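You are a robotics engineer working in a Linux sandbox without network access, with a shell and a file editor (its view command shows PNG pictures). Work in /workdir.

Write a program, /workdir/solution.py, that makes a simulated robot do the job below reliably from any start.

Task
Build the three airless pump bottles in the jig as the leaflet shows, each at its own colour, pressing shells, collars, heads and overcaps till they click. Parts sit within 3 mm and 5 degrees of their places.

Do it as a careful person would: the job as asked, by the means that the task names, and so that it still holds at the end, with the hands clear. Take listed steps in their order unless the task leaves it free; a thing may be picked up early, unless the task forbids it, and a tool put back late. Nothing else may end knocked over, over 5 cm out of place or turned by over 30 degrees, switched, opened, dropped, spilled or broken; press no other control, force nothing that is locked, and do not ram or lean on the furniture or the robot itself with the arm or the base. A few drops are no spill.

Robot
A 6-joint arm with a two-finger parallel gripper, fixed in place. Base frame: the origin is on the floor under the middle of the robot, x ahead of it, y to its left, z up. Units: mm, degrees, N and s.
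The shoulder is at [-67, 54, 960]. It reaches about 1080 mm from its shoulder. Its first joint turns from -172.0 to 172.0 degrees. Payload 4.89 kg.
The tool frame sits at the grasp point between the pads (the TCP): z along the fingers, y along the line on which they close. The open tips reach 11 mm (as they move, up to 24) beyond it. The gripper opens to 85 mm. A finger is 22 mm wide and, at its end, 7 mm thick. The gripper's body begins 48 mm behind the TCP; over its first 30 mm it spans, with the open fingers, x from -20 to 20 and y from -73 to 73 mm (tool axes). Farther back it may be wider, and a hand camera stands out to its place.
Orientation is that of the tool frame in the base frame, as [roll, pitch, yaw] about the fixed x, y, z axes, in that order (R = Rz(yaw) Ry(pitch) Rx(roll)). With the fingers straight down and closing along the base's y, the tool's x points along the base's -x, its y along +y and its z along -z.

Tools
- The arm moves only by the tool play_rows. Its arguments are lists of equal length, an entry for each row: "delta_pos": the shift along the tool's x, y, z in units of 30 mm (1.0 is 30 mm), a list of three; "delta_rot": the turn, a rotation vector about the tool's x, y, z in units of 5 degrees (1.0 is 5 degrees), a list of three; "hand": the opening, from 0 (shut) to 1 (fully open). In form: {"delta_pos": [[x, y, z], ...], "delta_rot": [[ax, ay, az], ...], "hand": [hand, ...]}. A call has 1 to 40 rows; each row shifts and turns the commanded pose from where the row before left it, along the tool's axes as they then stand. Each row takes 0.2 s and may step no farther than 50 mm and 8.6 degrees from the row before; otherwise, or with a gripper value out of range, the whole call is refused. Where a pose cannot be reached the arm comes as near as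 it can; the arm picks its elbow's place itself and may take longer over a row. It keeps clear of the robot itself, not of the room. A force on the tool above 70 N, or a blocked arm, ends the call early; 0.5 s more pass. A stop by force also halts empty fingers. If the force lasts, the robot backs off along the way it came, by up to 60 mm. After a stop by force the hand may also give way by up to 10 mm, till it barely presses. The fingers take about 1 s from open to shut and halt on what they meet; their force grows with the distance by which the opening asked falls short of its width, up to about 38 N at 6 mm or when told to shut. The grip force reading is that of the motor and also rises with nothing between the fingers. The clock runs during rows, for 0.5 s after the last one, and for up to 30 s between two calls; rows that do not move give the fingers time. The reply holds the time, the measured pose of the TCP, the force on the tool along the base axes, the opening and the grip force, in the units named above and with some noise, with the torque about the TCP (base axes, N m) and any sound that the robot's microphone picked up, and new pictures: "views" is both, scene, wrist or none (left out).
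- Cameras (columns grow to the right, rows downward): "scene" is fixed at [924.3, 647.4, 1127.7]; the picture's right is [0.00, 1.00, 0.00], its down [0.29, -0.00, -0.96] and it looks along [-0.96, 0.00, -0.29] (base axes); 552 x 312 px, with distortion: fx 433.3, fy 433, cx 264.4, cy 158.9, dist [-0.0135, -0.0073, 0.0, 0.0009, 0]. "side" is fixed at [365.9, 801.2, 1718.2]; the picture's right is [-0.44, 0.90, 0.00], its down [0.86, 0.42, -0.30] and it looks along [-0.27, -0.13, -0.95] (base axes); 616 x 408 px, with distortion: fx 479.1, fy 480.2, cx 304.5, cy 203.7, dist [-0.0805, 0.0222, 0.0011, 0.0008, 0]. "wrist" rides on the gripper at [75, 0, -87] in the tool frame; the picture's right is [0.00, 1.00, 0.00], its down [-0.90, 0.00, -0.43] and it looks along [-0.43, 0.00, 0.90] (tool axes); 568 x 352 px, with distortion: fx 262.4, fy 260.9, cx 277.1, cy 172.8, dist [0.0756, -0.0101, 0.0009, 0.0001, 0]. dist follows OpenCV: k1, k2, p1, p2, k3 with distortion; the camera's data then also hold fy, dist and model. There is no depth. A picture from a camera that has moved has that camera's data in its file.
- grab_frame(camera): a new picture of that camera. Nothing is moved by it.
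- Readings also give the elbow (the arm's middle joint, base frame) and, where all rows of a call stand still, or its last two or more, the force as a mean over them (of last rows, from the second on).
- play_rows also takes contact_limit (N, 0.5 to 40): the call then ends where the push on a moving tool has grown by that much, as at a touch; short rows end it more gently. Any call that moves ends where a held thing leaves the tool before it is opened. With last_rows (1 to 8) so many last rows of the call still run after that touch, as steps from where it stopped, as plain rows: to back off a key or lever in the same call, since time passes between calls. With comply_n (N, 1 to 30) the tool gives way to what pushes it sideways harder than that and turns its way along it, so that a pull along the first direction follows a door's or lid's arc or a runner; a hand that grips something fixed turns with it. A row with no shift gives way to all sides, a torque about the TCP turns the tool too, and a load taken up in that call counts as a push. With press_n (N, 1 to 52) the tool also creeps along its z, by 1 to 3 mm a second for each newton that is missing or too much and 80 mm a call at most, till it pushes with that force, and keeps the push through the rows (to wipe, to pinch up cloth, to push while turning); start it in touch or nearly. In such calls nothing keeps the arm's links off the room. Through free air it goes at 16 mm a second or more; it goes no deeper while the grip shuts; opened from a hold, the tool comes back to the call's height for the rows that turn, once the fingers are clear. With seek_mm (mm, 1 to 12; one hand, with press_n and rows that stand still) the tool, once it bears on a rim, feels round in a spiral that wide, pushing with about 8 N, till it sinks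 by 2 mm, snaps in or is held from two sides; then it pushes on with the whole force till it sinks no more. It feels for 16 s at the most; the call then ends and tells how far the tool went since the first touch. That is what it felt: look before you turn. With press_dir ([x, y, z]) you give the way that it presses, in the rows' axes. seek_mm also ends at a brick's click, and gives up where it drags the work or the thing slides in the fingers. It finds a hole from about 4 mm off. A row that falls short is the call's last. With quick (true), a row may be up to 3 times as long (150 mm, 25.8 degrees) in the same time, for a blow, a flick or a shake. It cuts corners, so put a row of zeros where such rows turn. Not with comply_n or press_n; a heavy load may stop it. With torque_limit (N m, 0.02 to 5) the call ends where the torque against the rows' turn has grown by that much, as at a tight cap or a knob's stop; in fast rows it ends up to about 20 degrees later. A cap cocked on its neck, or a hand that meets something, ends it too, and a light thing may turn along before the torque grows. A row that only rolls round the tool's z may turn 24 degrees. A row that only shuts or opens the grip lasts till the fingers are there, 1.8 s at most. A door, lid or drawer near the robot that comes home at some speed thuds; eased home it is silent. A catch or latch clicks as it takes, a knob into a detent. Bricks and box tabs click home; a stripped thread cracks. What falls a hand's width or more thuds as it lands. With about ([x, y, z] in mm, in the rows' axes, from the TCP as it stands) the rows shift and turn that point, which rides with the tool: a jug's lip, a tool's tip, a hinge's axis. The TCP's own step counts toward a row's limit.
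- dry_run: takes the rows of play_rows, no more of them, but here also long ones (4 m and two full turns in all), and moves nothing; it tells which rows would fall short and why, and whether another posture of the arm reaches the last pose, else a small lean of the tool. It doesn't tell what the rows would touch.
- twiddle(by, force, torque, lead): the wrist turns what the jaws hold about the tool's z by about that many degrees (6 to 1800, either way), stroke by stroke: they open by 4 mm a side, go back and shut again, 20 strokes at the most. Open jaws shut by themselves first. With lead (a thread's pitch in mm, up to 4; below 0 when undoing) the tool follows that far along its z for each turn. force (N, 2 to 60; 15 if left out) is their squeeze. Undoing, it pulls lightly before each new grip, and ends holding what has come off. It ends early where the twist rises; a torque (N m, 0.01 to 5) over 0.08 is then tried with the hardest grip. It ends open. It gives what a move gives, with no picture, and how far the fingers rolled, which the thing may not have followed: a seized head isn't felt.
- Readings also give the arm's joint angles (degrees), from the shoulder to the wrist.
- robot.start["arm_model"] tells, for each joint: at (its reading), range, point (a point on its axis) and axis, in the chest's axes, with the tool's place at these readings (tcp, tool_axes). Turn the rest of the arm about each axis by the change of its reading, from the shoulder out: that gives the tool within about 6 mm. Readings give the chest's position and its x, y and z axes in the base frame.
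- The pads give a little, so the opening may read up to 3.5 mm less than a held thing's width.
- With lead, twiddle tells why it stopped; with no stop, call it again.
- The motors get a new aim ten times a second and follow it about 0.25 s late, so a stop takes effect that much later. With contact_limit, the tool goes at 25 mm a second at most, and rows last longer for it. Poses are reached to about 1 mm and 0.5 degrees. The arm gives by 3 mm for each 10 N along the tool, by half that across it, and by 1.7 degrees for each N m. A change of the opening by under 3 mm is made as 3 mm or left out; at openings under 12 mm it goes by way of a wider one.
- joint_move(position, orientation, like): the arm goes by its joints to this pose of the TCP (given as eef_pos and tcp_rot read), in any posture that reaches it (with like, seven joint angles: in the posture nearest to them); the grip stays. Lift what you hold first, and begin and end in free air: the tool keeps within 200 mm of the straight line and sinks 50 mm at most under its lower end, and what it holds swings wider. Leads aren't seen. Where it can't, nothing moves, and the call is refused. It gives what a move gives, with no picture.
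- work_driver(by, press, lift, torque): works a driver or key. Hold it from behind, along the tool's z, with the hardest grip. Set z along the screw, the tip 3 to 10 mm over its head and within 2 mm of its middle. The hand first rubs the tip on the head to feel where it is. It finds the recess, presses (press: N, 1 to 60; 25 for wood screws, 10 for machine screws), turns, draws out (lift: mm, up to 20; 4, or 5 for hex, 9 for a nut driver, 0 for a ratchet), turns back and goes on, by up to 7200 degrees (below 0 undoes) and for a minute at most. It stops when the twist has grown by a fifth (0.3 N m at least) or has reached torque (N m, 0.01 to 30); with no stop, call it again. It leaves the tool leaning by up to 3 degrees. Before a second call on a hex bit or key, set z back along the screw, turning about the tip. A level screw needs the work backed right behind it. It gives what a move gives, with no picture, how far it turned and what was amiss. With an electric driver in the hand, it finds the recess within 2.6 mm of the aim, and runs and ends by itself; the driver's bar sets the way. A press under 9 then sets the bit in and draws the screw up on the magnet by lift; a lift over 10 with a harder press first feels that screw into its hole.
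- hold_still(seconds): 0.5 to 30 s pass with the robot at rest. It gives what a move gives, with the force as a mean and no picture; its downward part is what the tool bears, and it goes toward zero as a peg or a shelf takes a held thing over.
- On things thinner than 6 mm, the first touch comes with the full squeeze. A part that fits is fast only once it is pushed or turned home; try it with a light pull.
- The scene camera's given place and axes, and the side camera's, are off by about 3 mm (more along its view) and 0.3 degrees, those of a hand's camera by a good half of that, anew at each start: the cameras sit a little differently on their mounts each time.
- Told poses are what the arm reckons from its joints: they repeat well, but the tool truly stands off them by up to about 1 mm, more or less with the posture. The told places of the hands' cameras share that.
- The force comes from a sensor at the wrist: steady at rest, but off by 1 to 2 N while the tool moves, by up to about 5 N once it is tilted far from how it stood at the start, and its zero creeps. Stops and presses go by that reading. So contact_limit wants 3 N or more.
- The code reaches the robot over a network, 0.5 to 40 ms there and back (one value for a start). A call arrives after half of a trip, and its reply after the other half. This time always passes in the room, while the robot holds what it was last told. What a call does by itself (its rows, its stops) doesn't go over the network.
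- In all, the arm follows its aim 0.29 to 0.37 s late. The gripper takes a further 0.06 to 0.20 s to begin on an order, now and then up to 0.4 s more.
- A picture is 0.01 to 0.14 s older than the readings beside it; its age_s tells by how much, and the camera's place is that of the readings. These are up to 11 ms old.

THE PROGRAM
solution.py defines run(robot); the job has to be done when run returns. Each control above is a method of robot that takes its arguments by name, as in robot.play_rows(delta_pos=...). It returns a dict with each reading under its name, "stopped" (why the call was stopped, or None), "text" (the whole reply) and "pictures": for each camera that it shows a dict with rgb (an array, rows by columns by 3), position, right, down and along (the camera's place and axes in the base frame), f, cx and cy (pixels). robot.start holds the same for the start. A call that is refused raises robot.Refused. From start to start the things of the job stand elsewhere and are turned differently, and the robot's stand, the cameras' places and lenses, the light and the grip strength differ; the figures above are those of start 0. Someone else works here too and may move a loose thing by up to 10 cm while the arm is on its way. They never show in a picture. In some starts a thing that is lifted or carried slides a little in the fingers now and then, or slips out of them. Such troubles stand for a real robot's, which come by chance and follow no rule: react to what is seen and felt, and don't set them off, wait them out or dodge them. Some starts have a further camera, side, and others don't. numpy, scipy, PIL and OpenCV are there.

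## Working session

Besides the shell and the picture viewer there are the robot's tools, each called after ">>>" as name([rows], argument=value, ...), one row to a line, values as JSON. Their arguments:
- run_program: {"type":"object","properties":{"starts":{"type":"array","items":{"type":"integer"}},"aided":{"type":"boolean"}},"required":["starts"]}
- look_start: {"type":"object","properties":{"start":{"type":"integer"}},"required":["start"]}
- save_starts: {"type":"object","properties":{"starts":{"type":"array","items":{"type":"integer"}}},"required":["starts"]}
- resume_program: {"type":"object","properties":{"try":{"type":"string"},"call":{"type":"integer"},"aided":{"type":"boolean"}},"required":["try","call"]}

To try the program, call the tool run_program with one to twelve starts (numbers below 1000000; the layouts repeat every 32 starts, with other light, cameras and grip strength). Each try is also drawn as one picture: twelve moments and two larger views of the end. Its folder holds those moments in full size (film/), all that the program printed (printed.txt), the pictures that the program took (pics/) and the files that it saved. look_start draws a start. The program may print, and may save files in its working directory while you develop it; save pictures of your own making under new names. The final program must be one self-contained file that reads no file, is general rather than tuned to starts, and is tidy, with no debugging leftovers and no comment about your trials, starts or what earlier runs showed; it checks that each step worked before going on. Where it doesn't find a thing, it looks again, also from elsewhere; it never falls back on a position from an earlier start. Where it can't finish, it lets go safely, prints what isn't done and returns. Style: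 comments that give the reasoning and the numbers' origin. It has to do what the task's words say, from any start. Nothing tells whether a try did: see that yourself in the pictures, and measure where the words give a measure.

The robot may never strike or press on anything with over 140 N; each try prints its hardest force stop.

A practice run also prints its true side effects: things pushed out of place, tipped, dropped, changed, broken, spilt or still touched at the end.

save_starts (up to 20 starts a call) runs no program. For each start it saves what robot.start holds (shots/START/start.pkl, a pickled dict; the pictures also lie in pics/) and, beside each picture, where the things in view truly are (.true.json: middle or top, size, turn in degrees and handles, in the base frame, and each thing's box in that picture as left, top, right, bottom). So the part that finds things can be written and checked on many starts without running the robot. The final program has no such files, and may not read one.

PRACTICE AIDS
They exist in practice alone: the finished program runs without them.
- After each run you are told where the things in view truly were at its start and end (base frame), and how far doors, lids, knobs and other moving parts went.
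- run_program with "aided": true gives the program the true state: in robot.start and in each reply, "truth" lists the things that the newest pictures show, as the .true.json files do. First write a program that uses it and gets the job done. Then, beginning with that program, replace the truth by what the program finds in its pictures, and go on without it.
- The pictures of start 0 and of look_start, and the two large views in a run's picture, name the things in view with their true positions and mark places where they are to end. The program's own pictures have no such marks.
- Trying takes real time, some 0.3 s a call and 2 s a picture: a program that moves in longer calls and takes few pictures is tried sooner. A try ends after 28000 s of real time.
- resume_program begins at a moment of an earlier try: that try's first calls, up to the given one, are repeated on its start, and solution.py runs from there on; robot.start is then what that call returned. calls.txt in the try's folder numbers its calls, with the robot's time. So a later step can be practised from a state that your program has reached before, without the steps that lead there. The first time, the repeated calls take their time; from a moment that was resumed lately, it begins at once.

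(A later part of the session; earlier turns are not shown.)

```bash
cd /workdir; cat src/f_job.py
```

```text
# --------------------------------------------------------------------------
# The job
# --------------------------------------------------------------------------

# Views of the table: the target in the jig's frame, the camera's side and incline, its distance.
JIG_VIEWS = [((0, -10, 0), 0, 35, 260), ((0, -10, 0), -90, 40, 280), ((0, -10, 0), 180, 35, 260), ((0, -10, 0), -90, 0, 230)]
MAT_VIEWS = [((-290, -70, -20), 180, 15, 340), ((-110, -70, -20), 180, 20, 340), ((70, -70, -20), 180, 25, 340),
             ((250, -70, -20), 180, 30, 340), ((200, -140, -20), -90, 30, 360), ((-30, -140, -20), -90, 30, 360),
             ((-260, -140, -20), -90, 30, 360), ((-230, 20, -20), 0, 30, 340)]
OUTER_VIEWS = [((-400, 100, -20), -45, 25, 340), ((-480, -120, -20), 0, 25, 340), ((0, 90, -20), -90, 15, 300),
               ((330, 100, -20), -135, 25, 340), ((480, -120, -20), 180, 25, 340)]
GOOD_MATCH = 0.36       # a part that is there meets half of its edges or so, a wrong guess a quarter
GRIP_PUSH = 15.0        # parts begin to creep between the pads at about 25 N
HARDEST_PRESS = 58.0    # push fits take up to 45 N, and the robot stops at 70
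MOST_ROUNDS = 8         # for one part; a slip takes two or three
NOZZLE_TOLERANCE = 1.7  # of the 5 degrees allowed; a picture tells it to about 1


class Job:
    def __init__(self, robot):
        self.arm, self.room, self.mount = Arm(robot), None, np.zeros(6)
        self.surveys, self.unsure = 0, False
        self.done = {colour: 0 for colour in COLOURS}       # steps of the leaflet
        self.clicked, self.alarmed, self.rounds, self.faults = set(), set(), collections.Counter(), {}

    # ---- Moving and looking

    @property
    def joints(self):
        return np.delete(self.arm.reply["joint angles"], 2)

    def balls(self):
        if self.arm.held:
            return np.vstack([hand_balls(2 * self.arm.held.shape.radius), self.arm.held.balls()])
        return hand_balls(self.arm.opening)

    def go(self, pose, opening=None):
        """The empty hand passes above the tallest part (88 mm), wherever that may have been put.
        A held part travels as low as is clear, so that it has not far to fall."""
        self.arm.opening = self.arm.opening if opening is None else opening
        level = self.room.jig.mat_z + (50 if self.arm.held else 105)
        rows = route(self.arm.aim, pose, self.balls(), self.room.solids(), level)
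        if rows is None:
            raise Trouble("no clear way")
        self.arm.follow(rows)

    def picture(self):
        view = self.arm.picture()
        view.correct(self.mount)
        return view

    def look(self, target, side, incline, distance):
        """A view of the target from as near that side (in the jig's frame) as there is room for."""
        wish = self.room.jig.R @ (heading(side) * np.sin(np.radians(incline)) + UP * np.cos(np.radians(incline)))
        solids = self.room.solids()
        poses = (pose for farther in (0, 60, 120) for pose in viewpoints(target, wish, distance + farther, self.joints)[:60]
                 if clearance([pose], hand_balls(FULL_OPENING), solids, spare=12) >= 1)
        for pose in itertools.islice(poses, 6):
            if route(self.arm.aim, pose, hand_balls(FULL_OPENING), solids, self.room.jig.mat_z + 105):
                self.go(pose, FULL_OPENING)
                return self.picture()
        raise Trouble("no place to look from")

    def look_round(self, places, shift=0):
        views = []
        for target, *how in places:
            with contextlib.suppress(Trouble):
                views.append(self.look(self.room.jig.to_base(np.add(target, shift)), *how))
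        return views

    # ---- Learning the table

    def find_jig(self):
        """A fixed camera tells on which side of the robot the purple parts lie; the hand looks there,
        from well above the table.  It does not sweep the room, whose walls it cannot see."""
        for name in ("scene", "side"):
            if name in self.arm.robot.start["pictures"]:
                fixed = View(self.arm.robot.start["pictures"][name])
                rays = fixed.rays(np.argwhere(fixed.colour["purple"] > 0.8)[:, ::-1])
                rays = rays[rays[:, 2] < -0.1]
                # A table to work at is about 180 mm below the shoulder.
                parts_at = np.median(fixed.position + rays * (HUB[2] - 180 - fixed.position[2]) / rays[:, 2:], axis=0)
                for off, reach in ((0, 690), (-15, 690), (15, 690), (-15, 560), (15, 560), (-30, 560), (30, 560)):
                    azimuth = azimuth_of(parts_at - HUB) + off
                    pose = HUB + heading(azimuth) * reach + 100 * UP, tool_down(azimuth + 180, -10)
                    rows = route(self.arm.aim, pose, self.balls(), [], HUB[2] + 80)
                    if rows:
                        self.arm.follow(rows)
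                        view = self.picture()
                        if spot_jig(view):
                            return view
        raise Trouble("the jig is not to be seen")

    def learn_table(self):
        """Finds the jig, calibrates the camera on it and finds the parts.  Pictures leave the jig's
        height unsure by 2 mm, so it is felt once the way down to it is known to be free."""
        views = [self.find_jig()]
        self.room = Room(locate_jig(views))
        for place in JIG_VIEWS:
            views += self.look_round([place])
            self.room = Room(fit_jig(locate_jig(views), views)[0])
        views += self.look_round(MAT_VIEWS)
        jig, self.mount, share = fit_jig(self.room.jig, views)
        if share < 0.8:
            raise Trouble("the jig's edges do not fit")
        self.room = Room(jig)
        self.room.measure(views)
        self.find_parts(views)
        jig, self.mount, _ = fit_jig(jig, views, touched=self.feel_jig())
        rough, self.room = self.room, Room(jig)
        self.room.measure(views)
        self.room.loose = rough.loose
        for key, part in rough.loose.items():
            self.room.loose[key] = self.room.refine(part, views)

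    def feel_jig(self):
        """The height of the jig's top, midway between two pockets on the robot's side."""
        jig = self.room.jig
        spot = min(jig.to_base([[-40, 0, 0], [40, 0, 0]]), key=lambda spot: np.linalg.norm(spot - HUB))
        pose = plan_touch(spot, 0.0, 40, self.room.solids(), self.joints)
        self.go(backed(pose, 40), 0.0)
        self.arm.line(*backed(pose, 4), rest=2)
        for force, _ in self.push(pose[0][2] - 6):
            if force > 8:
                break
        felt = spot[2] + self.arm.p[2] - pose[0][2]
        self.arm.line(*backed(pose, 40))
        if abs(felt - spot[2]) > 4:
            raise Trouble("the jig's top is not where it was seen")
        return felt

    def find_parts(self, views):
        """Finds all parts that are not built in.  The next one of a bottle may be on it already."""
        room = self.room
        room.loose = {}
        for colour in COLOURS:
            kinds = STEPS[self.done[colour]:]
            if kinds:
                room.search(views, colour, kinds)
                seat = room.seat(kinds[0], colour)
                heights = np.arange(0, engagement(*seat.key) + 3, 3.0)
                fits = [room.refine(Part(*seat.key, seat.at(z), UP), views) for z in heights]
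                fits = [fit for fit in fits if fit.match > GOOD_MATCH] + [room.loose.get(seat.key)]
                if any(fits):
                    room.loose[seat.key] = max(filter(None, fits), key=lambda fit: fit.support)

    def survey(self):
        """Looks over the table anew, each time from slightly other places, and beyond the mat
        if something is missing."""
        self.surveys += 1
        shift = 30 * heading(100 * self.surveys)
        views = self.look_round(MAT_VIEWS + JIG_VIEWS[1:2], shift)
        known = dict(self.room.loose)
        self.find_parts(views)
        if len(self.room.loose) + sum(self.done.values()) < len(STEPS) * len(COLOURS):
            self.room.loose = {**known, **self.room.loose}
            self.find_parts(views + self.look_round(OUTER_VIEWS, shift))

    def confirm(self, key, views):
        """The part as the newest views show it.  Something may have been moved meanwhile."""
        part = self.room.refine(self.room.loose[key], views)
        if part.match < GOOD_MATCH:
            raise Trouble("the %s is not where it was" % part)
        self.room.loose[key] = part
        # One look over the table settles it; what is stray even then is a bit of the background.
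        if key not in self.alarmed and not self.room.on_bottle(part) and self.room.stray_colour(views[-1], part.middle) > 120:
            self.alarmed.add(key)
            raise Trouble("something has moved near the %s" % part)
        if part.kind == "head" and part.axis[2] > 0.9:
            # A collar's shine can look like a nozzle, so on a bottle only one in front of its own wall counts.
            facing = 65 if self.room.on_bottle(part) else 180
            part.nozzle = find_nozzle(part, views[0], self.room.solids([key])[1:], facing)
        return part

    # ---- Handling parts

    def push(self, floor):
        """Lowers the TCP step by step, to that height at the most, and yields the force and the
        step's progress each time.  The arm gives 0.55 mm a newton, so 2.5 mm add under 5 N."""
        arm, zero, progress = self.arm, self.arm.force[2], 0.0
        while arm.p[2] > floor + 0.2:
            before = arm.p[2]
            arm.line(arm.aim[0] - UP * min(2.5 + progress / 2, max(before - floor, 2.5)))
            progress = before - arm.p[2]
            yield arm.force[2] - zero, progress

    def unload(self):
        self.arm.line(np.r_[self.arm.aim[0][:2], self.arm.p[2]], rest=1)

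    def grip(self, move, view):
        """Looks once more from just above, then closes on the part."""
        arm, pick = self.arm, move.pick
        self.go(backed(pick.pose, HOVER), pick.opening)
        part = self.confirm(pick.part.key, [view, self.picture()])
        pose = pose_for(move.held, part, pick.pose[1])
        if (angle(part.axis, pick.part.axis) > 12 or np.linalg.norm(part.middle - pick.part.middle) > 6
                or grip_clearance(pose, part, pick.opening, self.room.solids([part.key], part.colour)) < 0.5):
            raise Trouble("the %s lies otherwise than planned" % part)
        arm.line(*backed(pose, 35))
        arm.line(*pose, step=5, contact_limit=10)
        arm.settle(pose[0])
        arm.set_opening(0.0)
        if abs(arm.width - 2 * part.shape.radius) > 3.5:
            arm.set_opening(pick.opening)
            raise Trouble("the fingers missed the %s" % part)
        # The fingers have brought its axis into their middle plane.
        held = self.room.loose.pop(part.key).relative_to(*arm.pose)
        self.room.tumbled.add(part.key)
        arm.held = held.moved([0, -held.middle[1], 0], np.degrees(np.cross(held.axis, unit(held.axis * [1, 0, 1]))))

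    def let_go(self, opening):
        """Opens, notes where the part is and rises clear of it."""
        arm, part = self.arm, self.arm.held.carried(*self.arm.pose)
        sticks = self.room.on_bottle(part) and part.kind != "foot"
        self.room.loose[part.key], arm.held = part if sticks else self.room.rested(part), None
        self.room.tumbled.discard(part.key)
        arm.set_opening(opening)
        arm.line(*backed(arm.aim, 20), step=10)
        arm.line(*backed(arm.aim, HOVER - 20))

    def measure_held(self, view):
        """Where the part truly is in the fingers.  It can slide between the pads and turn about
        the line on which they close; where it no longer fits, such changes are tried."""
        R, part = self.arm.R, self.arm.held.carried(*self.arm.pose)
        fit = fit_edges(part, [view], [], R * [1.2, 1, 0.6], R * [0.3, 0.7, 0.3], (3, 2, 1.5, 1.5))
        starts = [part.moved(R @ [x, 0, z], R[:, 1] * spin) for x, z, spin in grid([-4, 0, 4], [0, 4, 9], [-10, 0, 10])]
        slid = max((fit_edges(start, [view], [], R * [3, 1, 3], R * [0.3, 6, 0.3]) for start in starts),
                   key=lambda fit: fit.support)
        # More freedom alone wins up to a tenth of the edges.
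        fit = slid if slid.match > fit.match + 0.11 else fit
        if fit.match < 0.3:
            raise Trouble("the %s is not to be made out in the fingers" % part)
        self.arm.held = fit.relative_to(*self.arm.pose)

    def measure_bottle(self, colour, view):
        """A bottle has 1.3 mm of play in its pocket; finds where its top is now.  Its many rims
        are easily taken for each other, so the fit starts from all round the pocket's middle."""
        bottle = Part(*self.room.bottles[colour].key, self.room.jig.pocket(colour), UP)
        others = self.room.solids([bottle.key])[1:] + self.arm.held.carried(*self.arm.pose).solids()
        if len(bottle.edges(view, others)[0]) < 60:
            return
        fits = [fit_edges(bottle.moved(off), [view], others, np.diag([1, 1, 0.3]), np.eye(3) * 0.2, (2, 1.5, 1.5))
                for off in [np.zeros(3), *ring(1.5, 0, 6)[0]]]
        fit = max(fits, key=lambda fit: fit.match - 0.01 * np.sum((fit.top - bottle.top) ** 2))
        if fit.match < 0.25:
            raise Trouble("the %s bottle is not where it was" % colour)
        off = (fit.top - bottle.top) * [1, 1, 0]
        self.room.bottles[colour] = bottle.moved(unit(off) * min(np.linalg.norm(off), 1.8))

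    def hover_over(self, goal, height, put):
        """Brings the held part that far above the goal, and looks how it sits in the fingers.
        A lean of up to 40 degrees takes the camera over the part; the hand then stays back to see past it."""
        p, R = pose_for(self.arm.held, goal.moved(height * UP), put.pose[1])
        lean = 90 - angle(R[:, 0], UP)
        self.go((p - unit(R[:, 0] * [1, 1, 0]) * 1.3 * lean * (0 < lean < 40), R))
        view = self.picture()
        self.measure_held(view)
        return view

    def come_down(self, goal, height, put):
        """Lowers the part to that far above the goal, and gives the pose that reaches the goal."""
        arm, pose = self.arm, pose_for(self.arm.held, goal, put.pose[1])
        if np.linalg.norm((pose[0] - arm.p)[:2]) > 4:
            arm.line(np.r_[pose[0][:2], arm.aim[0][2]], step=15)
        arm.line(pose[0] + height * UP, pose[1], step=12)
        arm.settle(goal.base + height * UP - arm.R @ arm.held.base, within=0.3)
        return pose

    def put_down(self, put):
        """Sets the held part on the mat, by feel from 12 mm up in case it has slid."""
        self.go(pose_for(self.arm.held, put.part.moved(30 * UP), put.pose[1]))
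        pose = self.come_down(put.part, 12, put)
        for force, _ in self.push(pose[0][2] - 8):
            if force > 3:
                break
        self.unload()
        self.let_go(put.opening)

    def drag(self, move):
        """Bears lightly on a lying part's back and draws it along."""
        arm, (p, R) = self.arm, move.pick.pose
        self.go(backed((p, R), HOVER), move.pick.opening)
        arm.line(p + 25 * UP)
        arm.line(p + 6 * UP, step=5, contact_limit=10)
        for force, _ in self.push(p[2] - 4):
            if force > 4:
                break
        arm.line(arm.aim[0] + move.put.pose[0] - p, step=3, contact_limit=15)
        self.room.loose[move.put.part.key] = move.put.part
        arm.line(*backed(arm.aim, 15), step=3)
        arm.line(*backed(arm.aim, HOVER - 15))

    def insert(self, put):
        """Leads the held part into its place and lets it go.  Where it bears on the rim instead,
        it is lifted, measured again and tried a little to the side."""
        arm, (kind, colour) = self.arm, self.arm.held.key
        depth, above = engagement(kind, colour), LET_GO_ABOVE.get(kind, 0.0)
        for nudge in ([0, 0], [0, 0], [1.3, 0], [-1.3, 0], [0, 1.3], [0, -1.3]):
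            view = self.hover_over(self.room.seat(kind, colour), depth + PEEK, put)
            if colour in self.room.bottles:
                self.measure_bottle(colour, view)
            goal = self.room.seat(kind, colour).moved(arm.R[:, :2] @ nudge * [1, 1, 0] + above * UP)
            solids = self.room.solids(working_on=colour)
            if grip_clearance(pose_for(arm.held, goal, put.pose[1]), goal, put.opening, solids) < -2:
                raise Trouble("the %s has slid too far in the fingers" % goal)
            pose = self.come_down(goal, depth - above + 3, put)
            for force, progress in self.push(pose[0][2] - 3 * (above == 0)):
                if force > GRIP_PUSH and (progress < 1 or force > 1.5 * GRIP_PUSH):
                    break
            entered = self.room.entered(arm.held.carried(*arm.pose))
            self.unload()
            if entered:
                return self.let_go(put.opening)
            arm.line(*backed(arm.aim, 15), step=5)
        raise Trouble("the %s does not go in" % arm.held)

    def press_home(self, part, clicks_before):
        """Presses with the fingertips till the part has clicked, if it is one that does,
        and goes no farther; the height at which the tips stop must be that of its seat.
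        They are apart on a shell's rim and beside a collar's stem, else shut."""
        arm, room = self.arm, self.room
        seat = room.seat(*part.key)
        seat = seat.moved((part.top - seat.top) * [1, 1, 0])
        opening, below_top = {"shell": (23.0, 0), "collar": (13.0, 10)}.get(part.kind, (0.0, 0))
        proud = max(part.base[2] - seat.base[2], 0)
        pose = plan_touch(seat.top - below_top * UP, opening, proud + 30, room.solids([part.key], part.colour), self.joints)
        self.go(backed(pose, proud + 30), opening)
        arm.line(*backed(pose, proud + 5), step=12)
        arm.settle(backed(pose, proud + 5)[0], within=0.6)
        for force, progress in self.push(pose[0][2] - 5):
            if arm.clicks > clicks_before or part.kind in ("foot", "refill"):
                self.clicked.add(part.key)
            at_rest = arm.p[2] < pose[0][2] + 2 and force > 15 and progress < 0.4
            on_rim = arm.p[2] > pose[0][2] + engagement(*part.key) - 1.5 and force > 25
            if force > HARDEST_PRESS or on_rim or (at_rest and part.key in self.clicked):
                break
        off = arm.p[2] - pose[0][2]
        self.unload()
        arm.line(*backed(pose, proud + 30), step=20)
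        room.loose[part.key] = seat.moved(max(off, 0) * UP)
        # Under the press, fingertips and parts give by up to 2 mm.
        if not -3.5 < off < 1.8:
            raise Trouble("the %s stands %.1f mm off its seat" % (part, off))
        if part.key not in self.clicked:
            # One that is at its seat after a second hardest press has clicked unheard.
            self.clicked.add(part.key)
            raise Trouble("the %s has not clicked" % part)

    def twist_nozzle(self, colour):
        """Looks at a head on its bottle, and turns it towards the labels if it is off."""
        key, arm, room = ("head", colour), self.arm, self.room
        for side in (-90, 0, 180, 90):
            view = self.look(room.loose[key].top, side, 35, 160)
            head = self.confirm(key, [view])
            if head.nozzle is not None:
                break
        else:
            raise Trouble("the %s's nozzle is not to be seen" % head)
        off = wrap(room.jig.yaw - 90 - azimuth_of(head.nozzle))
        if abs(off) < NOZZLE_TOLERANCE + 0.3 * self.rounds[key]:
            return False
        spin = np.clip(off, -60, 60) * UP
        move = plan_move(head, head.moved(np.zeros(3), spin), room.solids([key], colour), self.joints)
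        if not move:
            raise Trouble("no room to turn the %s" % head)
        self.grip(move, view)
        turned = self.arm.held.carried(*arm.aim).moved(np.zeros(3), spin)
        arm.line(turned.base - turn(spin) @ arm.aim[1] @ self.arm.held.base, turn(spin) @ arm.aim[1], step=5, rest=1)
        self.let_go(move.put.opening)
        return True

    # ---- The order of the work

    def choose(self, keys):
        """The part to take next and its planner: one of these that can be fitted, else one that
        can be put where that is possible, else a neighbour that is in the way."""
        room, near = self.room, self.joints
        wanted = [room.loose[key] for key in keys if key in room.loose]
        for planner, part in itertools.product((plan_fitting, plan_parking), wanted):
            if room.entered(part) or planner(room, part, near):
                return part, planner
        for part in wanted:
            if plan_dragging(room, part, near):
                return part, plan_dragging
            seat = room.seat(*part.key)
            gaps = {other: min(np.linalg.norm(other.middle - at.middle) for at in (part, seat))
                    for other in room.loose.values() if other is not part and not room.on_bottle(other)}
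            neighbours = sorted((other for other in gaps if gaps[other] < 150), key=gaps.get)
            planner = functools.partial(plan_parking, keep_from=(part, seat))
            for gone in [[other] for other in neighbours] + [neighbours]:
                if plan_fitting(room.without(gone), part, near) or plan_parking(room.without(gone), part, near):
                    for other in gone:
                        if planner(room, other, near):
                            return other, planner
        self.rounds.update(keys)
        for thing in room.clutter if wanted else ():
            # Card and cloth take no harm from a brush, so the hand may now come close to them.
            thing.margin = 2.0
        raise Trouble("no way to grip it" if wanted else "it is not to be seen")

    def advance(self, keys):
        """Handles one part: as a rule, from the table till it is home in its bottle."""
        arm, room = self.arm, self.room
        part, planner = self.choose(keys)
        self.rounds.update([part.key] if part.key in keys else keys)
        clicks = arm.clicks
        # From straight above, flat tops glare and rims merge; each round looks from another side.
        view = self.look(part.middle, 30 - 120 * self.rounds[part.key], 22, 190)
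        part = self.confirm(part.key, [view])
        if not room.entered(part):
            move = planner(room, part, self.joints)
            if not move:
                return
            if planner is plan_dragging:
                return self.drag(move)
            self.grip(move, view)
            arm.line(*backed(arm.aim, 30), step=10)
            if planner is not plan_fitting:
                self.hover_over(move.put.part, 30, move.put)
                return self.put_down(move.put)
            self.insert(move.put)
            part = self.confirm(part.key, [self.picture()])
            if not room.entered(part):
                raise Trouble("the %s did not stay in its place" % part)
        self.press_home(part, clicks)
        if part.kind == "head" and self.twist_nozzle(part.colour):
            return
        floor = np.r_[room.loose.pop(part.key).top[:2], room.jig.pocket(part.colour)[2]]
        room.bottles[part.colour] = Part("built " + part.kind, part.colour, floor, UP)
        self.done[part.colour] += 1

    def free_hand(self):
        """Rises out of whatever went wrong, and sets down a part that is still in the fingers."""
        arm = self.arm
        if joints_for(*backed(arm.aim, 40)) is not None:
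            arm.line(*backed(arm.aim, 40), step=10)
        if arm.held:
            put = plan_putting_down(self.room, arm.held, arm.pose, self.joints)
            if not put:
                raise Trouble("no place to put the %s down" % arm.held)
            self.put_down(put)

    def build(self):
        """Each step is done for all bottles before the next.  After any trouble the table is
        looked over anew; a bottle whose part has had its rounds is left as it is."""
        for step, kind in enumerate(STEPS):
            while True:
                keys = [(kind, colour) for colour in COLOURS if self.done[colour] == step]
                keys = sorted((key for key in keys if self.rounds[key] < MOST_ROUNDS), key=self.rounds.__getitem__)
                if not keys:
                    break
                try:
                    if self.unsure:
                        self.recover(keys)
                    self.advance(keys)
                except Trouble as trouble:
                    self.unsure = True
                    self.faults.update({key: trouble for key in keys})

    def recover(self, keys):
        try:
            self.free_hand()
            self.survey()
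        except Trouble:
            self.rounds.update(keys)
            raise
        self.unsure = False

    def finish(self):
        """Takes the hand clear and gives what is left undone."""
        self.free_hand()
        self.look(self.room.jig.to_base([0, 0, 60]), -90, 30, 320)
        return ["the %s bottle lacks its %s and what follows (%s)"
                % (colour, STEPS[step], self.faults.get((STEPS[step], colour), "too many tries"))
                for colour, step in self.done.items() if step < len(STEPS)]


def run(robot):
    job = Job(robot)
    try:
        job.learn_table()
        job.build()
        undone = job.finish()
    except Trouble as trouble:
        undone = [str(trouble)]
    print("Not done: " + "; ".join(undone) if undone else "All three bottles are built.")
```

>>> resume_program(try="016_start57", call=426, aided=true)

```text
start 57: the program ran to its end; ended at 1002 s after 170 calls; force stops 0; side effects: none; picture: runs/017_start57/film.png
truly, at the start (base frame, mm): pink bottle foot middle [534.0, 539.0, 759.0], turned 37.0 degrees; short refill middle [723.0, 650.0, 776.0], turned 159.0 degrees; teal bottle foot middle [612.0, 539.0, 759.0], turned 114.0 degrees; medium refill middle [757.0, 700.0, 782.0], turned -53.0 degrees; purple bottle foot middle [370.0, 451.0, 756.0], turned 112.0 degrees; long refill middle [244.0, 844.0, 753.0], turned 0.0 degrees; pink outer shell middle [289.0, 670.0, 774.0], turned 0.0 degrees; pink pump collar middle [669.0, 518.0, 767.0], turned 0.0 degrees; pink pump head middle [569.0, 627.0, 756.0], turned 107.0 degrees; pink overcap middle [364.0, 552.0, 763.0], turned 63.0 degrees; teal outer shell middle [365.0, 670.0, 780.0], turned 0.0 degrees; teal pump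 collar middle [467.0, 574.0, 767.0], turned 130.0 degrees; teal pump head middle [522.0, 620.0, 756.0], turned -73.0 degrees; teal overcap middle [756.0, 570.0, 763.0], turned 114.0 degrees; purple outer shell middle [365.0, 746.0, 790.0], turned 0.0 degrees; purple pump collar middle [669.0, 594.0, 767.0], turned 0.0 degrees
truly, at the end (base frame, mm): pink bottle foot middle [476.0, 702.0, 771.0], turned 35.0 degrees; short refill middle [476.0, 703.0, 810.0], turned -127.0 degrees; teal bottle foot middle [555.0, 702.0, 771.0], turned 114.0 degrees; medium refill middle [555.0, 703.0, 816.0], turned -8.0 degrees; purple bottle foot middle [635.0, 702.0, 771.0], turned -146.0 degrees; long refill middle [634.0, 702.0, 826.0], turned -165.0 degrees; pink outer shell middle [476.0, 702.0, 802.0], turned 15.0 degrees; pink pump collar middle [669.0, 518.0, 767.0], turned 0.0 degrees; pink pump head middle [569.0, 627.0, 756.0], turned 107.0 degrees; pink overcap middle [364.0, 552.0, 763.0], turned 63.0 degrees; teal outer shell middle [555.0, 702.0, 808.0], turned -31.0 degrees; teal pump collar middle [467.0, 574.0, 767.0], turned 130.0 degrees; teal pump head middle [522.0, 620.0, 756.0], turned -73.0 degrees; teal overcap middle [756.0, 570.0, 763.0], turned 114.0 degrees; purple outer shell middle [635.0, 702.0, 818.0], turned -35.0 degrees; purple pump collar middle [669.0, 594.0, 767.0], turned 0.0 degrees
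426 623s the purple refill slipped out
426 623s no way to grip it
459 726s the purple refill is not where it was
493 819s the purple refill is not where it was
```

```bash
cd /workdir; cat src/a_base.py src/b_view.py
```

```text
"""Builds the three airless pump bottles in their jig.

The leaflet's steps are taken in order: feet, shells, refills, collars, heads
(nozzles to the labels' side), overcaps.  All places come from the wrist camera,
which is first calibrated on the jig.  Every part is looked at before it is
gripped and again in the fingers, and is pressed home with the fingertips.

Units: mm, degrees, N; base frame unless said otherwise.
"""
import collections
import contextlib
import copy
import functools
import itertools

import cv2
import numpy as np
from scipy import ndimage
from scipy.optimize import least_squares, linear_sum_assignment, minimize
from scipy.spatial import cKDTree
from scipy.spatial.transform import Rotation

UP = np.array([0.0, 0.0, 1.0])
COLOURS = ("pink", "teal", "purple")
STEPS = ("foot", "shell", "refill", "collar", "head", "overcap")

# The jig, measured in close pictures.  Its frame: origin at the middle pocket on
# the top face, x from pink to purple, y away from the labels.
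POCKET_X = {"pink": -80.0, "teal": 0.0, "purple": 80.0}
POCKET_RADIUS, POCKET_DEPTH = 19.3, 8.0
JIG_X, JIG_Y, JIG_HEIGHT = (-118.0, 118.0), (-44.0, 30.0), 20.0
LABEL_X, LABEL_Y = (-24.0, 24.0), (-40.0, -25.0)
MAT_THICKNESS = 8.0


class Trouble(Exception):
    """A step did not go as expected; the job looks again and plans anew."""


# --------------------------------------------------------------------------
# Geometry and kinematics
# --------------------------------------------------------------------------

def unit(v):
    v = np.asarray(v, float)
    return v / np.maximum(np.linalg.norm(v, axis=-1, keepdims=True), 1e-9)


def turn(rotvec):
    """Rotation matrix of a rotation vector in degrees."""
    return Rotation.from_rotvec(np.asarray(rotvec, float), degrees=True).as_matrix()


def turn_between(A, B):
    """Rotation vector (degrees, base axes) that takes orientation A to B."""
    return Rotation.from_matrix(B @ A.T).as_rotvec(degrees=True)


def angle(a, b):
    return np.degrees(np.arccos(np.clip(unit(a) @ unit(b), -1, 1)))


def heading(azimuth):
    a = np.radians(azimuth)
    return np.stack([np.cos(a), np.sin(a), 0 * a], -1)


def azimuth_of(v):
    return np.degrees(np.arctan2(v[1], v[0]))


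def wrap(a):
    return (a + 180) % 360 - 180


def frame(axis):
    """Orientations (..., 3, 3) whose z is axis; the identity for UP."""
    z = unit(axis)
    y = unit(np.cross(z, np.where(np.abs(z[..., 2:]) > 0.8, [1.0, 0, 0], UP)))
    return np.stack([np.cross(y, z), y, z], -1)


def tool_down(azimuth, lean=0.0):
    """Tool orientation with the camera's side towards azimuth.  The fingers point
    down and, with a positive lean (camera on top), towards that azimuth."""
    h, t = heading(azimuth), np.radians(lean)
    x, z = h * np.cos(t) + UP * np.sin(t), h * np.sin(t) - UP * np.cos(t)
    return np.column_stack([x, np.cross(z, x), z])


def grid(*axes):
    return np.stack(np.meshgrid(*axes, indexing="ij"), -1).reshape(-1, len(axes)).astype(float)


def ring(radius, z, count):
    """Points of a level circle, and its tangents."""
    spokes = heading(np.arange(count) * 360.0 / count)
    return radius * spokes + z * UP, np.cross(UP, spokes)


class Solid:
    """A box, or a cylinder along its z.  margin: the least distance to keep from it,
    which is as large as its place is unsure."""

    def __init__(self, origin, R, low, high, margin, is_round=False):
        low, high = np.array(low, float), np.array(high, float)
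        self.middle, self.half, self.R = origin + R @ (low + high) / 2, np.abs(high - low) / 2, R
        self.margin, self.is_round = margin, is_round
        self.top = self.middle[2] + np.abs(R[2]) @ self.half

    def corners(self):
        """Points that span it; so many for a large box that a picture of a bit of it holds some."""
        if self.is_round:
            local = np.vstack([ring(self.half[0], z, 24)[0] for z in (-self.half[2], self.half[2])])
        else:
            local = grid(*[np.linspace(-half, half, 2 + int(half / 10)) for half in self.half])
        return local @ self.R.T + self.middle

    def distance(self, points):
        local = np.abs((points - self.middle) @ self.R)
        out = local - self.half
        if self.is_round:
            out = np.c_[np.hypot(local[:, 0], local[:, 1]) - self.half[0], out[:, 2]]
        return np.linalg.norm(np.maximum(out, 0), axis=1) + np.minimum(out.max(1), 0)

    def hides(self, points, eye):
        """Whether it stands between the points and the eye; its own surface does not."""
        start, way, half = (points - self.middle) @ self.R, (eye - points) @ self.R + 1e-9, self.half - 0.8
        ends = np.stack([(-half - start) / way, (half - start) / way])
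        enter, leave = np.maximum(ends.min(0).max(1), 0), np.minimum(ends.max(0).min(1), 1)
        if self.is_round:
            a, b = (way[:, :2] ** 2).sum(1), (way[:, :2] * start[:, :2]).sum(1)
            root = np.sqrt(np.maximum(b * b - a * ((start[:, :2] ** 2).sum(1) - half[0] ** 2), 0))
            enter, leave = np.maximum(enter, (-b - root) / a), np.minimum(leave, (-b + root) / a)
        return enter < leave


# Link lengths as robot.start["arm_model"] gives them.
HUB = np.array([60.0, 0.0, 960.0])
UPPER_ARM, FOREARM, SIDE_OFFSET, WRIST_LINK, HAND_LENGTH = 425.0, 392.0, 134.0, 100.0, 242.0
# Its ranges less a margin; the elbow stays bent, as a straight arm tracks badly.
JOINT_LOW = np.array([-165.0, -85.0, 18.0, -55.0, 20.0, -168.0])
JOINT_HIGH = np.array([165.0, 105.0, 150.0, 225.0, 160.0, 168.0])


def joints_for(p, R, slack=0.0):
    """The six joint angles (elbow up) for a pose of the TCP, or None.  slack widens the ranges."""
    z = R[:, 2]
    wrist = p - HAND_LENGTH * z - HUB
    reach = np.hypot(wrist[0], wrist[1])
    if reach < 2 * SIDE_OFFSET:
        return None
    base = np.arctan2(wrist[1], wrist[0]) - np.arcsin(SIDE_OFFSET / reach)
    out = np.array([np.cos(base), np.sin(base), 0.0])
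    side = np.array([-out[1], out[0], 0.0])
    link = unit(np.cross(z, side))
    x, height = (wrist - WRIST_LINK * link) @ out, wrist[2] - WRIST_LINK * link[2]
    bend = (x * x + height * height - UPPER_ARM ** 2 - FOREARM ** 2) / (2 * UPPER_ARM * FOREARM)
    if abs(bend) > 1:
        return None
    elbow = np.arccos(bend)
    shoulder = np.arctan2(x, height) - np.arctan2(FOREARM * np.sin(elbow), UPPER_ARM + FOREARM * bend)
    q = np.degrees([base, shoulder, elbow, shoulder + elbow + np.arctan2(link[2], link @ out),
                    np.arccos(np.clip(z @ side, -1, 1)),
                    np.arctan2(R[:, 0] @ np.cross(link, z), -R[:, 0] @ link)])
    return q if np.all((q >= JOINT_LOW - slack) & (q <= JOINT_HIGH + slack)) else None


def arm_at(q):
    """Pose of the TCP at these joint angles, and the arm's corners from the elbow on."""
    base, shoulder, elbow, pitch, swing, roll = np.radians(q)
    out = np.array([np.cos(base), np.sin(base), 0.0])
    side = np.array([-out[1], out[0], 0.0])
    elbow_at = HUB + UPPER_ARM * (out * np.sin(shoulder) + UP * np.cos(shoulder))
    forearm_end = elbow_at + FOREARM * (out * np.sin(shoulder + elbow) + UP * np.cos(shoulder + elbow))
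    link = out * np.cos(pitch - shoulder - elbow) + UP * np.sin(pitch - shoulder - elbow)
    knuckle = forearm_end + SIDE_OFFSET * side
    wrist = knuckle + WRIST_LINK * link
    z = side * np.cos(swing) + np.cross(side, link) * np.sin(swing)
    x = -link * np.cos(roll) + np.cross(link, z) * np.sin(roll)
    R = np.column_stack([x, np.cross(z, x), z])
    return wrist + HAND_LENGTH * z, R, np.array([elbow_at, forearm_end, knuckle, wrist])


FULL_OPENING = 85.0
CAMERA_AT = np.array([75.0, 0.0, -87.0])
CAMERA_ALONG = unit([-0.43, 0.0, 0.90])


def tip_reach(opening):
    """How far the fingertips stand beyond the TCP.  They swing on 57.5 mm links:
    11 mm when open and 24 mm when shut, as touches on the mat bear out."""
    return np.sqrt(57.5 ** 2 - (opening / 2 - 5.5) ** 2) - 33.0


def finger_boxes(opening):
    """Each finger as boxes (low corner, high corner) in the tool frame: the pad, the
    joint behind it, and the links up to the palm."""
    y, tip = opening / 2, tip_reach(opening)
    one = [((-11, y, tip - 38), (11, y + 7.5, tip)),
           ((-14, y, tip - 46), (14, y + 17, tip - 38)),
           ((-20, y, tip - 66), (20, y + 31, tip - 45)),
           ((-20, 0, -92), (20, max(y + 28, 60), -50))]
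    boxes = np.array(one, float)
    return np.concatenate([boxes, boxes * [1, -1, 1]])


# --------------------------------------------------------------------------
# Pictures
# --------------------------------------------------------------------------

# Hue of each colour in the plane (log R/G, log B/G) about grey, and its spread.
HUES = {"pink": (8.0, 24.0), "teal": (183.0, 28.0), "purple": (58.0, 24.0)}


def ramp(x, low, high):
    return np.clip((x - low) / (high - low), 0, 1)


def sample(image, uv):
    """Bilinear values at pixel places (..., 2); zero outside the picture."""
    flat = np.ascontiguousarray(uv, np.float32).reshape(-1, 2)
    rows = np.concatenate([flat, np.zeros((-len(flat) % 256, 2), np.float32)]).reshape(-1, 256, 2)
    values = cv2.remap(image, rows, None, cv2.INTER_LINEAR)
    return values.reshape((-1,) + image.shape[2:])[:len(flat)].reshape(uv.shape[:-1] + image.shape[2:])


class View:
    """A picture with its camera, and what each pixel's colour says."""

    def __init__(self, picture, hand=None):
        """hand: the TCP's position, orientation and opening, for a wrist picture."""
        rgb = np.asarray(picture["rgb"], np.float32)
        self.shape = rgb.shape[:2]
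        self.f = np.array([picture["f"], picture.get("fy", picture["f"])], np.float32)
        self.centre = np.array([picture["cx"], picture["cy"]], np.float32)
        self.dist = np.asarray(picture.get("dist", np.zeros(5)), np.float32)
        self.told = (np.asarray(picture["position"], float),
                     np.array([picture["right"], picture["down"], picture["along"]], float))
        self.hand = hand
        self.correct(np.zeros(6))

        self.clear = np.ones(self.shape, np.float32)      # 0 where the fingers hide the room
        self.clear[[0, 1, -2, -1]] = self.clear[:, [0, 1, -2, -1]] = 0
        self.fingers = []
        if hand is not None:
            p, R, opening = hand
            self.fingers = [Solid(p, R, low, high, 0) for low, high in finger_boxes(opening)[[0, 1, 2, 4, 5, 6]]]
            self.clear[self.outline([finger.corners() for finger in self.fingers], grow=3)] = 0

        # Most of any picture is mat, table or floor, so its median is the light's grey.
        smooth = cv2.GaussianBlur(rgb, (0, 0), 0.7)
        log = np.log(smooth + 12)
        tint = log[..., [0, 2]] - log[..., 1:2]
        plain = (self.clear > 0) & (smooth[..., 1] > 30) & (np.abs(tint).max(2) < 0.45)
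        grey = np.median(tint[plain], axis=0) if plain.any() else np.zeros(2, np.float32)
        tint -= grey
        hue, strength = np.degrees(np.arctan2(tint[..., 1], tint[..., 0])), np.hypot(tint[..., 0], tint[..., 1])
        self.colour = {name: (ramp(strength, 0.10, 0.24) * ramp(-np.abs(wrap(hue - at)), -spread - 6, -spread + 4))
                       .astype(np.float32) for name, (at, spread) in HUES.items()}
        self.light = smooth.mean(2)
        # Edges are sought in brightness and, counted more, in colour: shadows have none.
        r, g, b = np.moveaxis(cv2.GaussianBlur(rgb, (0, 0), 0.5) * np.exp([-grey[0], 0, -grey[1]]), 2, 0)
        self.shades = np.dstack([(r + g + b) / 3, 1.5 * (r - g), 1.5 * (b - g)]).astype(np.float32)

    def correct(self, error):
        """Applies the mount's error: a shift and a turn, both in the camera's axes."""
        position, axes = self.told
        self.position, self.axes = position + error[:3] @ axes, turn(error[3:]).T @ axes

    def project(self, points):
        local = (points - self.position.astype(points.dtype)) @ self.axes.T.astype(points.dtype)
        depth = np.maximum(local[..., 2], 1.0)
        x, y = np.clip(local[..., 0] / depth, -1.6, 1.6), np.clip(local[..., 1] / depth, -1.6, 1.6)
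        k1, k2, p1, p2 = self.dist[:4]
        r2 = np.minimum(x * x + y * y, 2.0)
        scale = 1 + r2 * (k1 + k2 * r2) + 2 * (p1 * y + p2 * x)
        return np.stack([x * scale + p2 * r2, y * scale + p1 * r2], -1) * self.f + self.centre

    def rays(self, uv):
        K = np.array([[self.f[0], 0, self.centre[0]], [0, self.f[1], self.centre[1]], [0, 0, 1]])
        xy = cv2.undistortPoints(np.asarray(uv, float).reshape(-1, 1, 2), K, self.dist)[:, 0]
        return unit(np.c_[xy, np.ones(len(xy))] @ self.axes)

    def frames(self, points):
        uv = self.project(points)
        return ((uv > 4) & (uv < np.array(self.shape[::-1]) - 5)).all(1)

    def sees(self, points):
        return sample(self.clear, self.project(np.asarray(points, float))) > 0.99

    def outline(self, solids, grow=0):
        """Mask of the pixels that convex solids, given by their corners, cover."""
        mask = np.zeros(self.shape, np.uint8)
        for corners in solids:
            local = (corners - self.position) @ self.axes.T
            corners = corners[np.abs(local[:, :2]).max(1) < 1.6 * local[:, 2]]
            if len(corners):
                hull = cv2.convexHull(np.round(self.project(corners) * 16).astype(np.int32))
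                cv2.fillConvexPoly(mask, hull, 1, shift=4)
        if grow:
            disc = cv2.getStructuringElement(cv2.MORPH_ELLIPSE, (2 * abs(grow) + 1,) * 2)
            mask = (cv2.dilate if grow > 0 else cv2.erode)(mask, disc)
        return mask > 0

    def find_edges(self, points, tangents, reach):
        """Looks across each model edge, up to reach pixels either way, for the picture's.
        Gives the pixel found, the normal, how far off it lies, and its weight (0 to 1)."""
        uv = self.project(points)
        along = unit(self.project(points + 0.2 * tangents) - uv)
        normal = np.c_[-along[:, 1], along[:, 0]]
        steps = np.arange(-np.ceil(2 * reach) - 3, np.ceil(2 * reach) + 4) / 2
        line = uv[:, None] + steps[:, None] * normal[:, None]
        shades = sum(sample(self.shades, line + k * along[:, None]) for k in (-1, 0, 1)) / 3
        slope = np.linalg.norm(shades[:, 2:] - shades[:, :-2], axis=2)
        # Grain and shading grow with brightness, so a dark part's faint edges count too.
        level = 3.0 + 0.04 * shades[:, 2:-2, 0]
        before, here, after = slope[:, :-2], slope[:, 1:-1], slope[:, 2:]
        steps = steps[2:-2]
        merit = np.sqrt(here / level) * np.exp(-(steps / reach) ** 2) * ((here >= before) & (here > after))
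        pick = np.arange(len(uv)), merit.argmax(1)
        a, b, c = before[pick], here[pick], after[pick]
        off = steps[pick[1]] + np.clip(0.25 * (a - c) / np.minimum(a - 2 * b + c, -1e-6), -0.25, 0.25)
        weight = ramp(b / level[pick], 0.6, 2.0) * (merit[pick] > 0)
        return uv + off[:, None] * normal, normal, off, weight


# --------------------------------------------------------------------------
# The jig
# --------------------------------------------------------------------------

def rectangle(xs, ys, spacing=3.0):
    """Points along the sides of a level rectangle, and their tangents."""
    corners = np.array([[xs[0], ys[0], 0], [xs[1], ys[0], 0], [xs[1], ys[1], 0], [xs[0], ys[1], 0]])
    points, tangents = [], []
    for a, b in zip(corners, np.roll(corners, -1, 0)):
        at = np.arange(spacing, np.linalg.norm(b - a) - spacing / 2, spacing)
        points.append(a + at[:, None] * unit(b - a))
        tangents.append(np.tile(unit(b - a), (len(at), 1)))
    return np.vstack(points), np.vstack(tangents)


class Jig:
    def __init__(self, origin, yaw):
        self.origin, self.yaw, self.R = np.array(origin, float), yaw, turn([0, 0, yaw])
        self.mat_z = self.origin[2] - JIG_HEIGHT

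    def to_base(self, local):
        return np.asarray(local, float) @ self.R.T + self.origin

    def to_local(self, points):
        return (points - self.origin) @ self.R

    def pocket(self, colour):
        return self.to_base([POCKET_X[colour], 0, -POCKET_DEPTH])

    def corners(self):
        return self.to_base(grid(JIG_X, JIG_Y, (-JIG_HEIGHT, 0)))

    def label(self, colour):
        return self.to_base(grid(LABEL_X, LABEL_Y, [0]) + [POCKET_X[colour], 0, 0])

    @staticmethod
    def edges():
        """The printed labels and the top's outline; a pocket's rim is bevelled and blurs."""
        sides = [rectangle(JIG_X, JIG_Y, 5.0)] + [rectangle(np.add(LABEL_X, x), LABEL_Y) for x in POCKET_X.values()]
        return np.vstack([s[0] for s in sides]), np.vstack([s[1] for s in sides])

    def likeness(self, view):
        """0 to 1: three labels in their colours on a bare plate that is brighter than the mat."""
        score = 1.0
        for name, x in POCKET_X.items():
            patch = self.to_base(grid(x + np.linspace(-21, 21, 15), np.linspace(-38, -27, 4), [0]))
            score = min(score, sample(view.colour[name], view.project(patch)).mean() / 0.6)
        plate = self.to_base(grid([-110, -44, -36, 36, 44, 110], np.linspace(-36, 22, 8), [0]))
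        around = self.to_base(np.vstack([grid(np.linspace(-110, 110, 12), [-62, 44], [0])]))
        plate, around = view.project(plate), view.project(around)
        coloured = sample(sum(view.colour.values()), plate).mean()
        contrast = np.median(sample(view.light, plate)) / (np.median(sample(view.light, around)) + 1)
        return score * (1 - ramp(coloured, 0.15, 0.4)) * ramp(contrast, 1.1, 1.5)


def spot_jig(view):
    """The jig in one picture, or None: three labels in an evenly spaced row.  Their known
    spacing gives the distance, so the leaflet's small drawings of it come out too far away."""
    slopes = []
    for name in COLOURS:
        mask = cv2.morphologyEx((view.colour[name] > 0.5).astype(np.uint8), cv2.MORPH_CLOSE, np.ones((3, 3)))
        _, _, stats, middles = cv2.connectedComponentsWithStats(mask)
        middles = middles[1:][stats[1:, cv2.CC_STAT_AREA] >= 20]
        if not len(middles):
            return None
        rays = view.rays(middles)
        rays = rays[rays[:, 2] < -0.25]
        slopes.append(rays / -rays[:, 2:])
    best, best_score = None, 0.5
    for pink, teal, purple in itertools.product(*slopes):
        drop = (POCKET_X["purple"] - POCKET_X["pink"]) / max(np.linalg.norm(purple - pink), 1e-6)
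        below_shoulder = HUB[2] - (view.position[2] - drop)
        if 0 < below_shoulder < 450 and np.linalg.norm(teal - (pink + purple) / 2) * drop < 7:
            yaw = azimuth_of(purple - pink)
            jig = Jig(view.position + teal * drop - heading(yaw + 90) * np.mean(LABEL_Y), yaw)
            score = jig.likeness(view)
            if score > best_score:
                best, best_score = jig, score
    return best


def fit_jig(jig, views, touched=None):
    """Fits the jig's edges in all views, and the camera's mount with them; touched is the
    height of its top, once felt.  Gives the jig, the mount's error and the share of edges met."""
    points, tangents = Jig.edges()
    x = np.r_[jig.origin, jig.yaw, np.zeros(6)]
    # The mount is told to be off by about 2 mm and 0.2 degrees.
    mount_sd = np.repeat([2.0, 0.2], 3)

    def place(x):
        for view in views:
            view.correct(x[4:])
        return Jig(x[:3], x[3])

    for reach in (5, 4, 3, 2, 2, 1.5, 1.5):
        jig, found = place(x), []
        for view in views:
            uv, normal, off, weight = view.find_edges(jig.to_base(points), tangents @ jig.R.T, reach)
            weight *= view.sees(jig.to_base(points))
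            found.append((uv, normal, weight / np.hypot(1, 3 * off / reach), weight * (np.abs(off) < 1)))

        def misfit(x):
            world = place(x).to_base(points)
            return np.concatenate([weight * ((view.project(world) - uv) * normal).sum(1)
                                   for view, (uv, normal, weight, _) in zip(views, found)]
                                  + [x[4:] / mount_sd * 0.5, [0 if touched is None else 8 * (x[2] - touched)]])

        x = least_squares(misfit, x, x_scale="jac", max_nfev=6).x
    jig = place(x)
    seen = sum(view.sees(jig.to_base(points)).sum() for view in views)
    return jig, x[4:], sum(met.sum() for *_, met in found) / max(seen, 1)



def locate_jig(views):
    """The jig from all views that show it, or None.  Each tells its direction well and its
    distance poorly, so their lines of sight are crossed."""
    spots = [(view, jig) for view in views for jig in [spot_jig(view)] if jig]
    if not spots:
        return None
    rays = unit([jig.origin - view.position for view, jig in spots])
    trust = np.eye(3) - 0.99 * rays[:, :, None] * rays[:, None]
    origin = np.linalg.solve(trust.sum(0), sum(t @ jig.origin for t, (_, jig) in zip(trust, spots)))
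    return Jig(origin, azimuth_of(sum(jig.R[:, 0] for _, jig in spots)))
```

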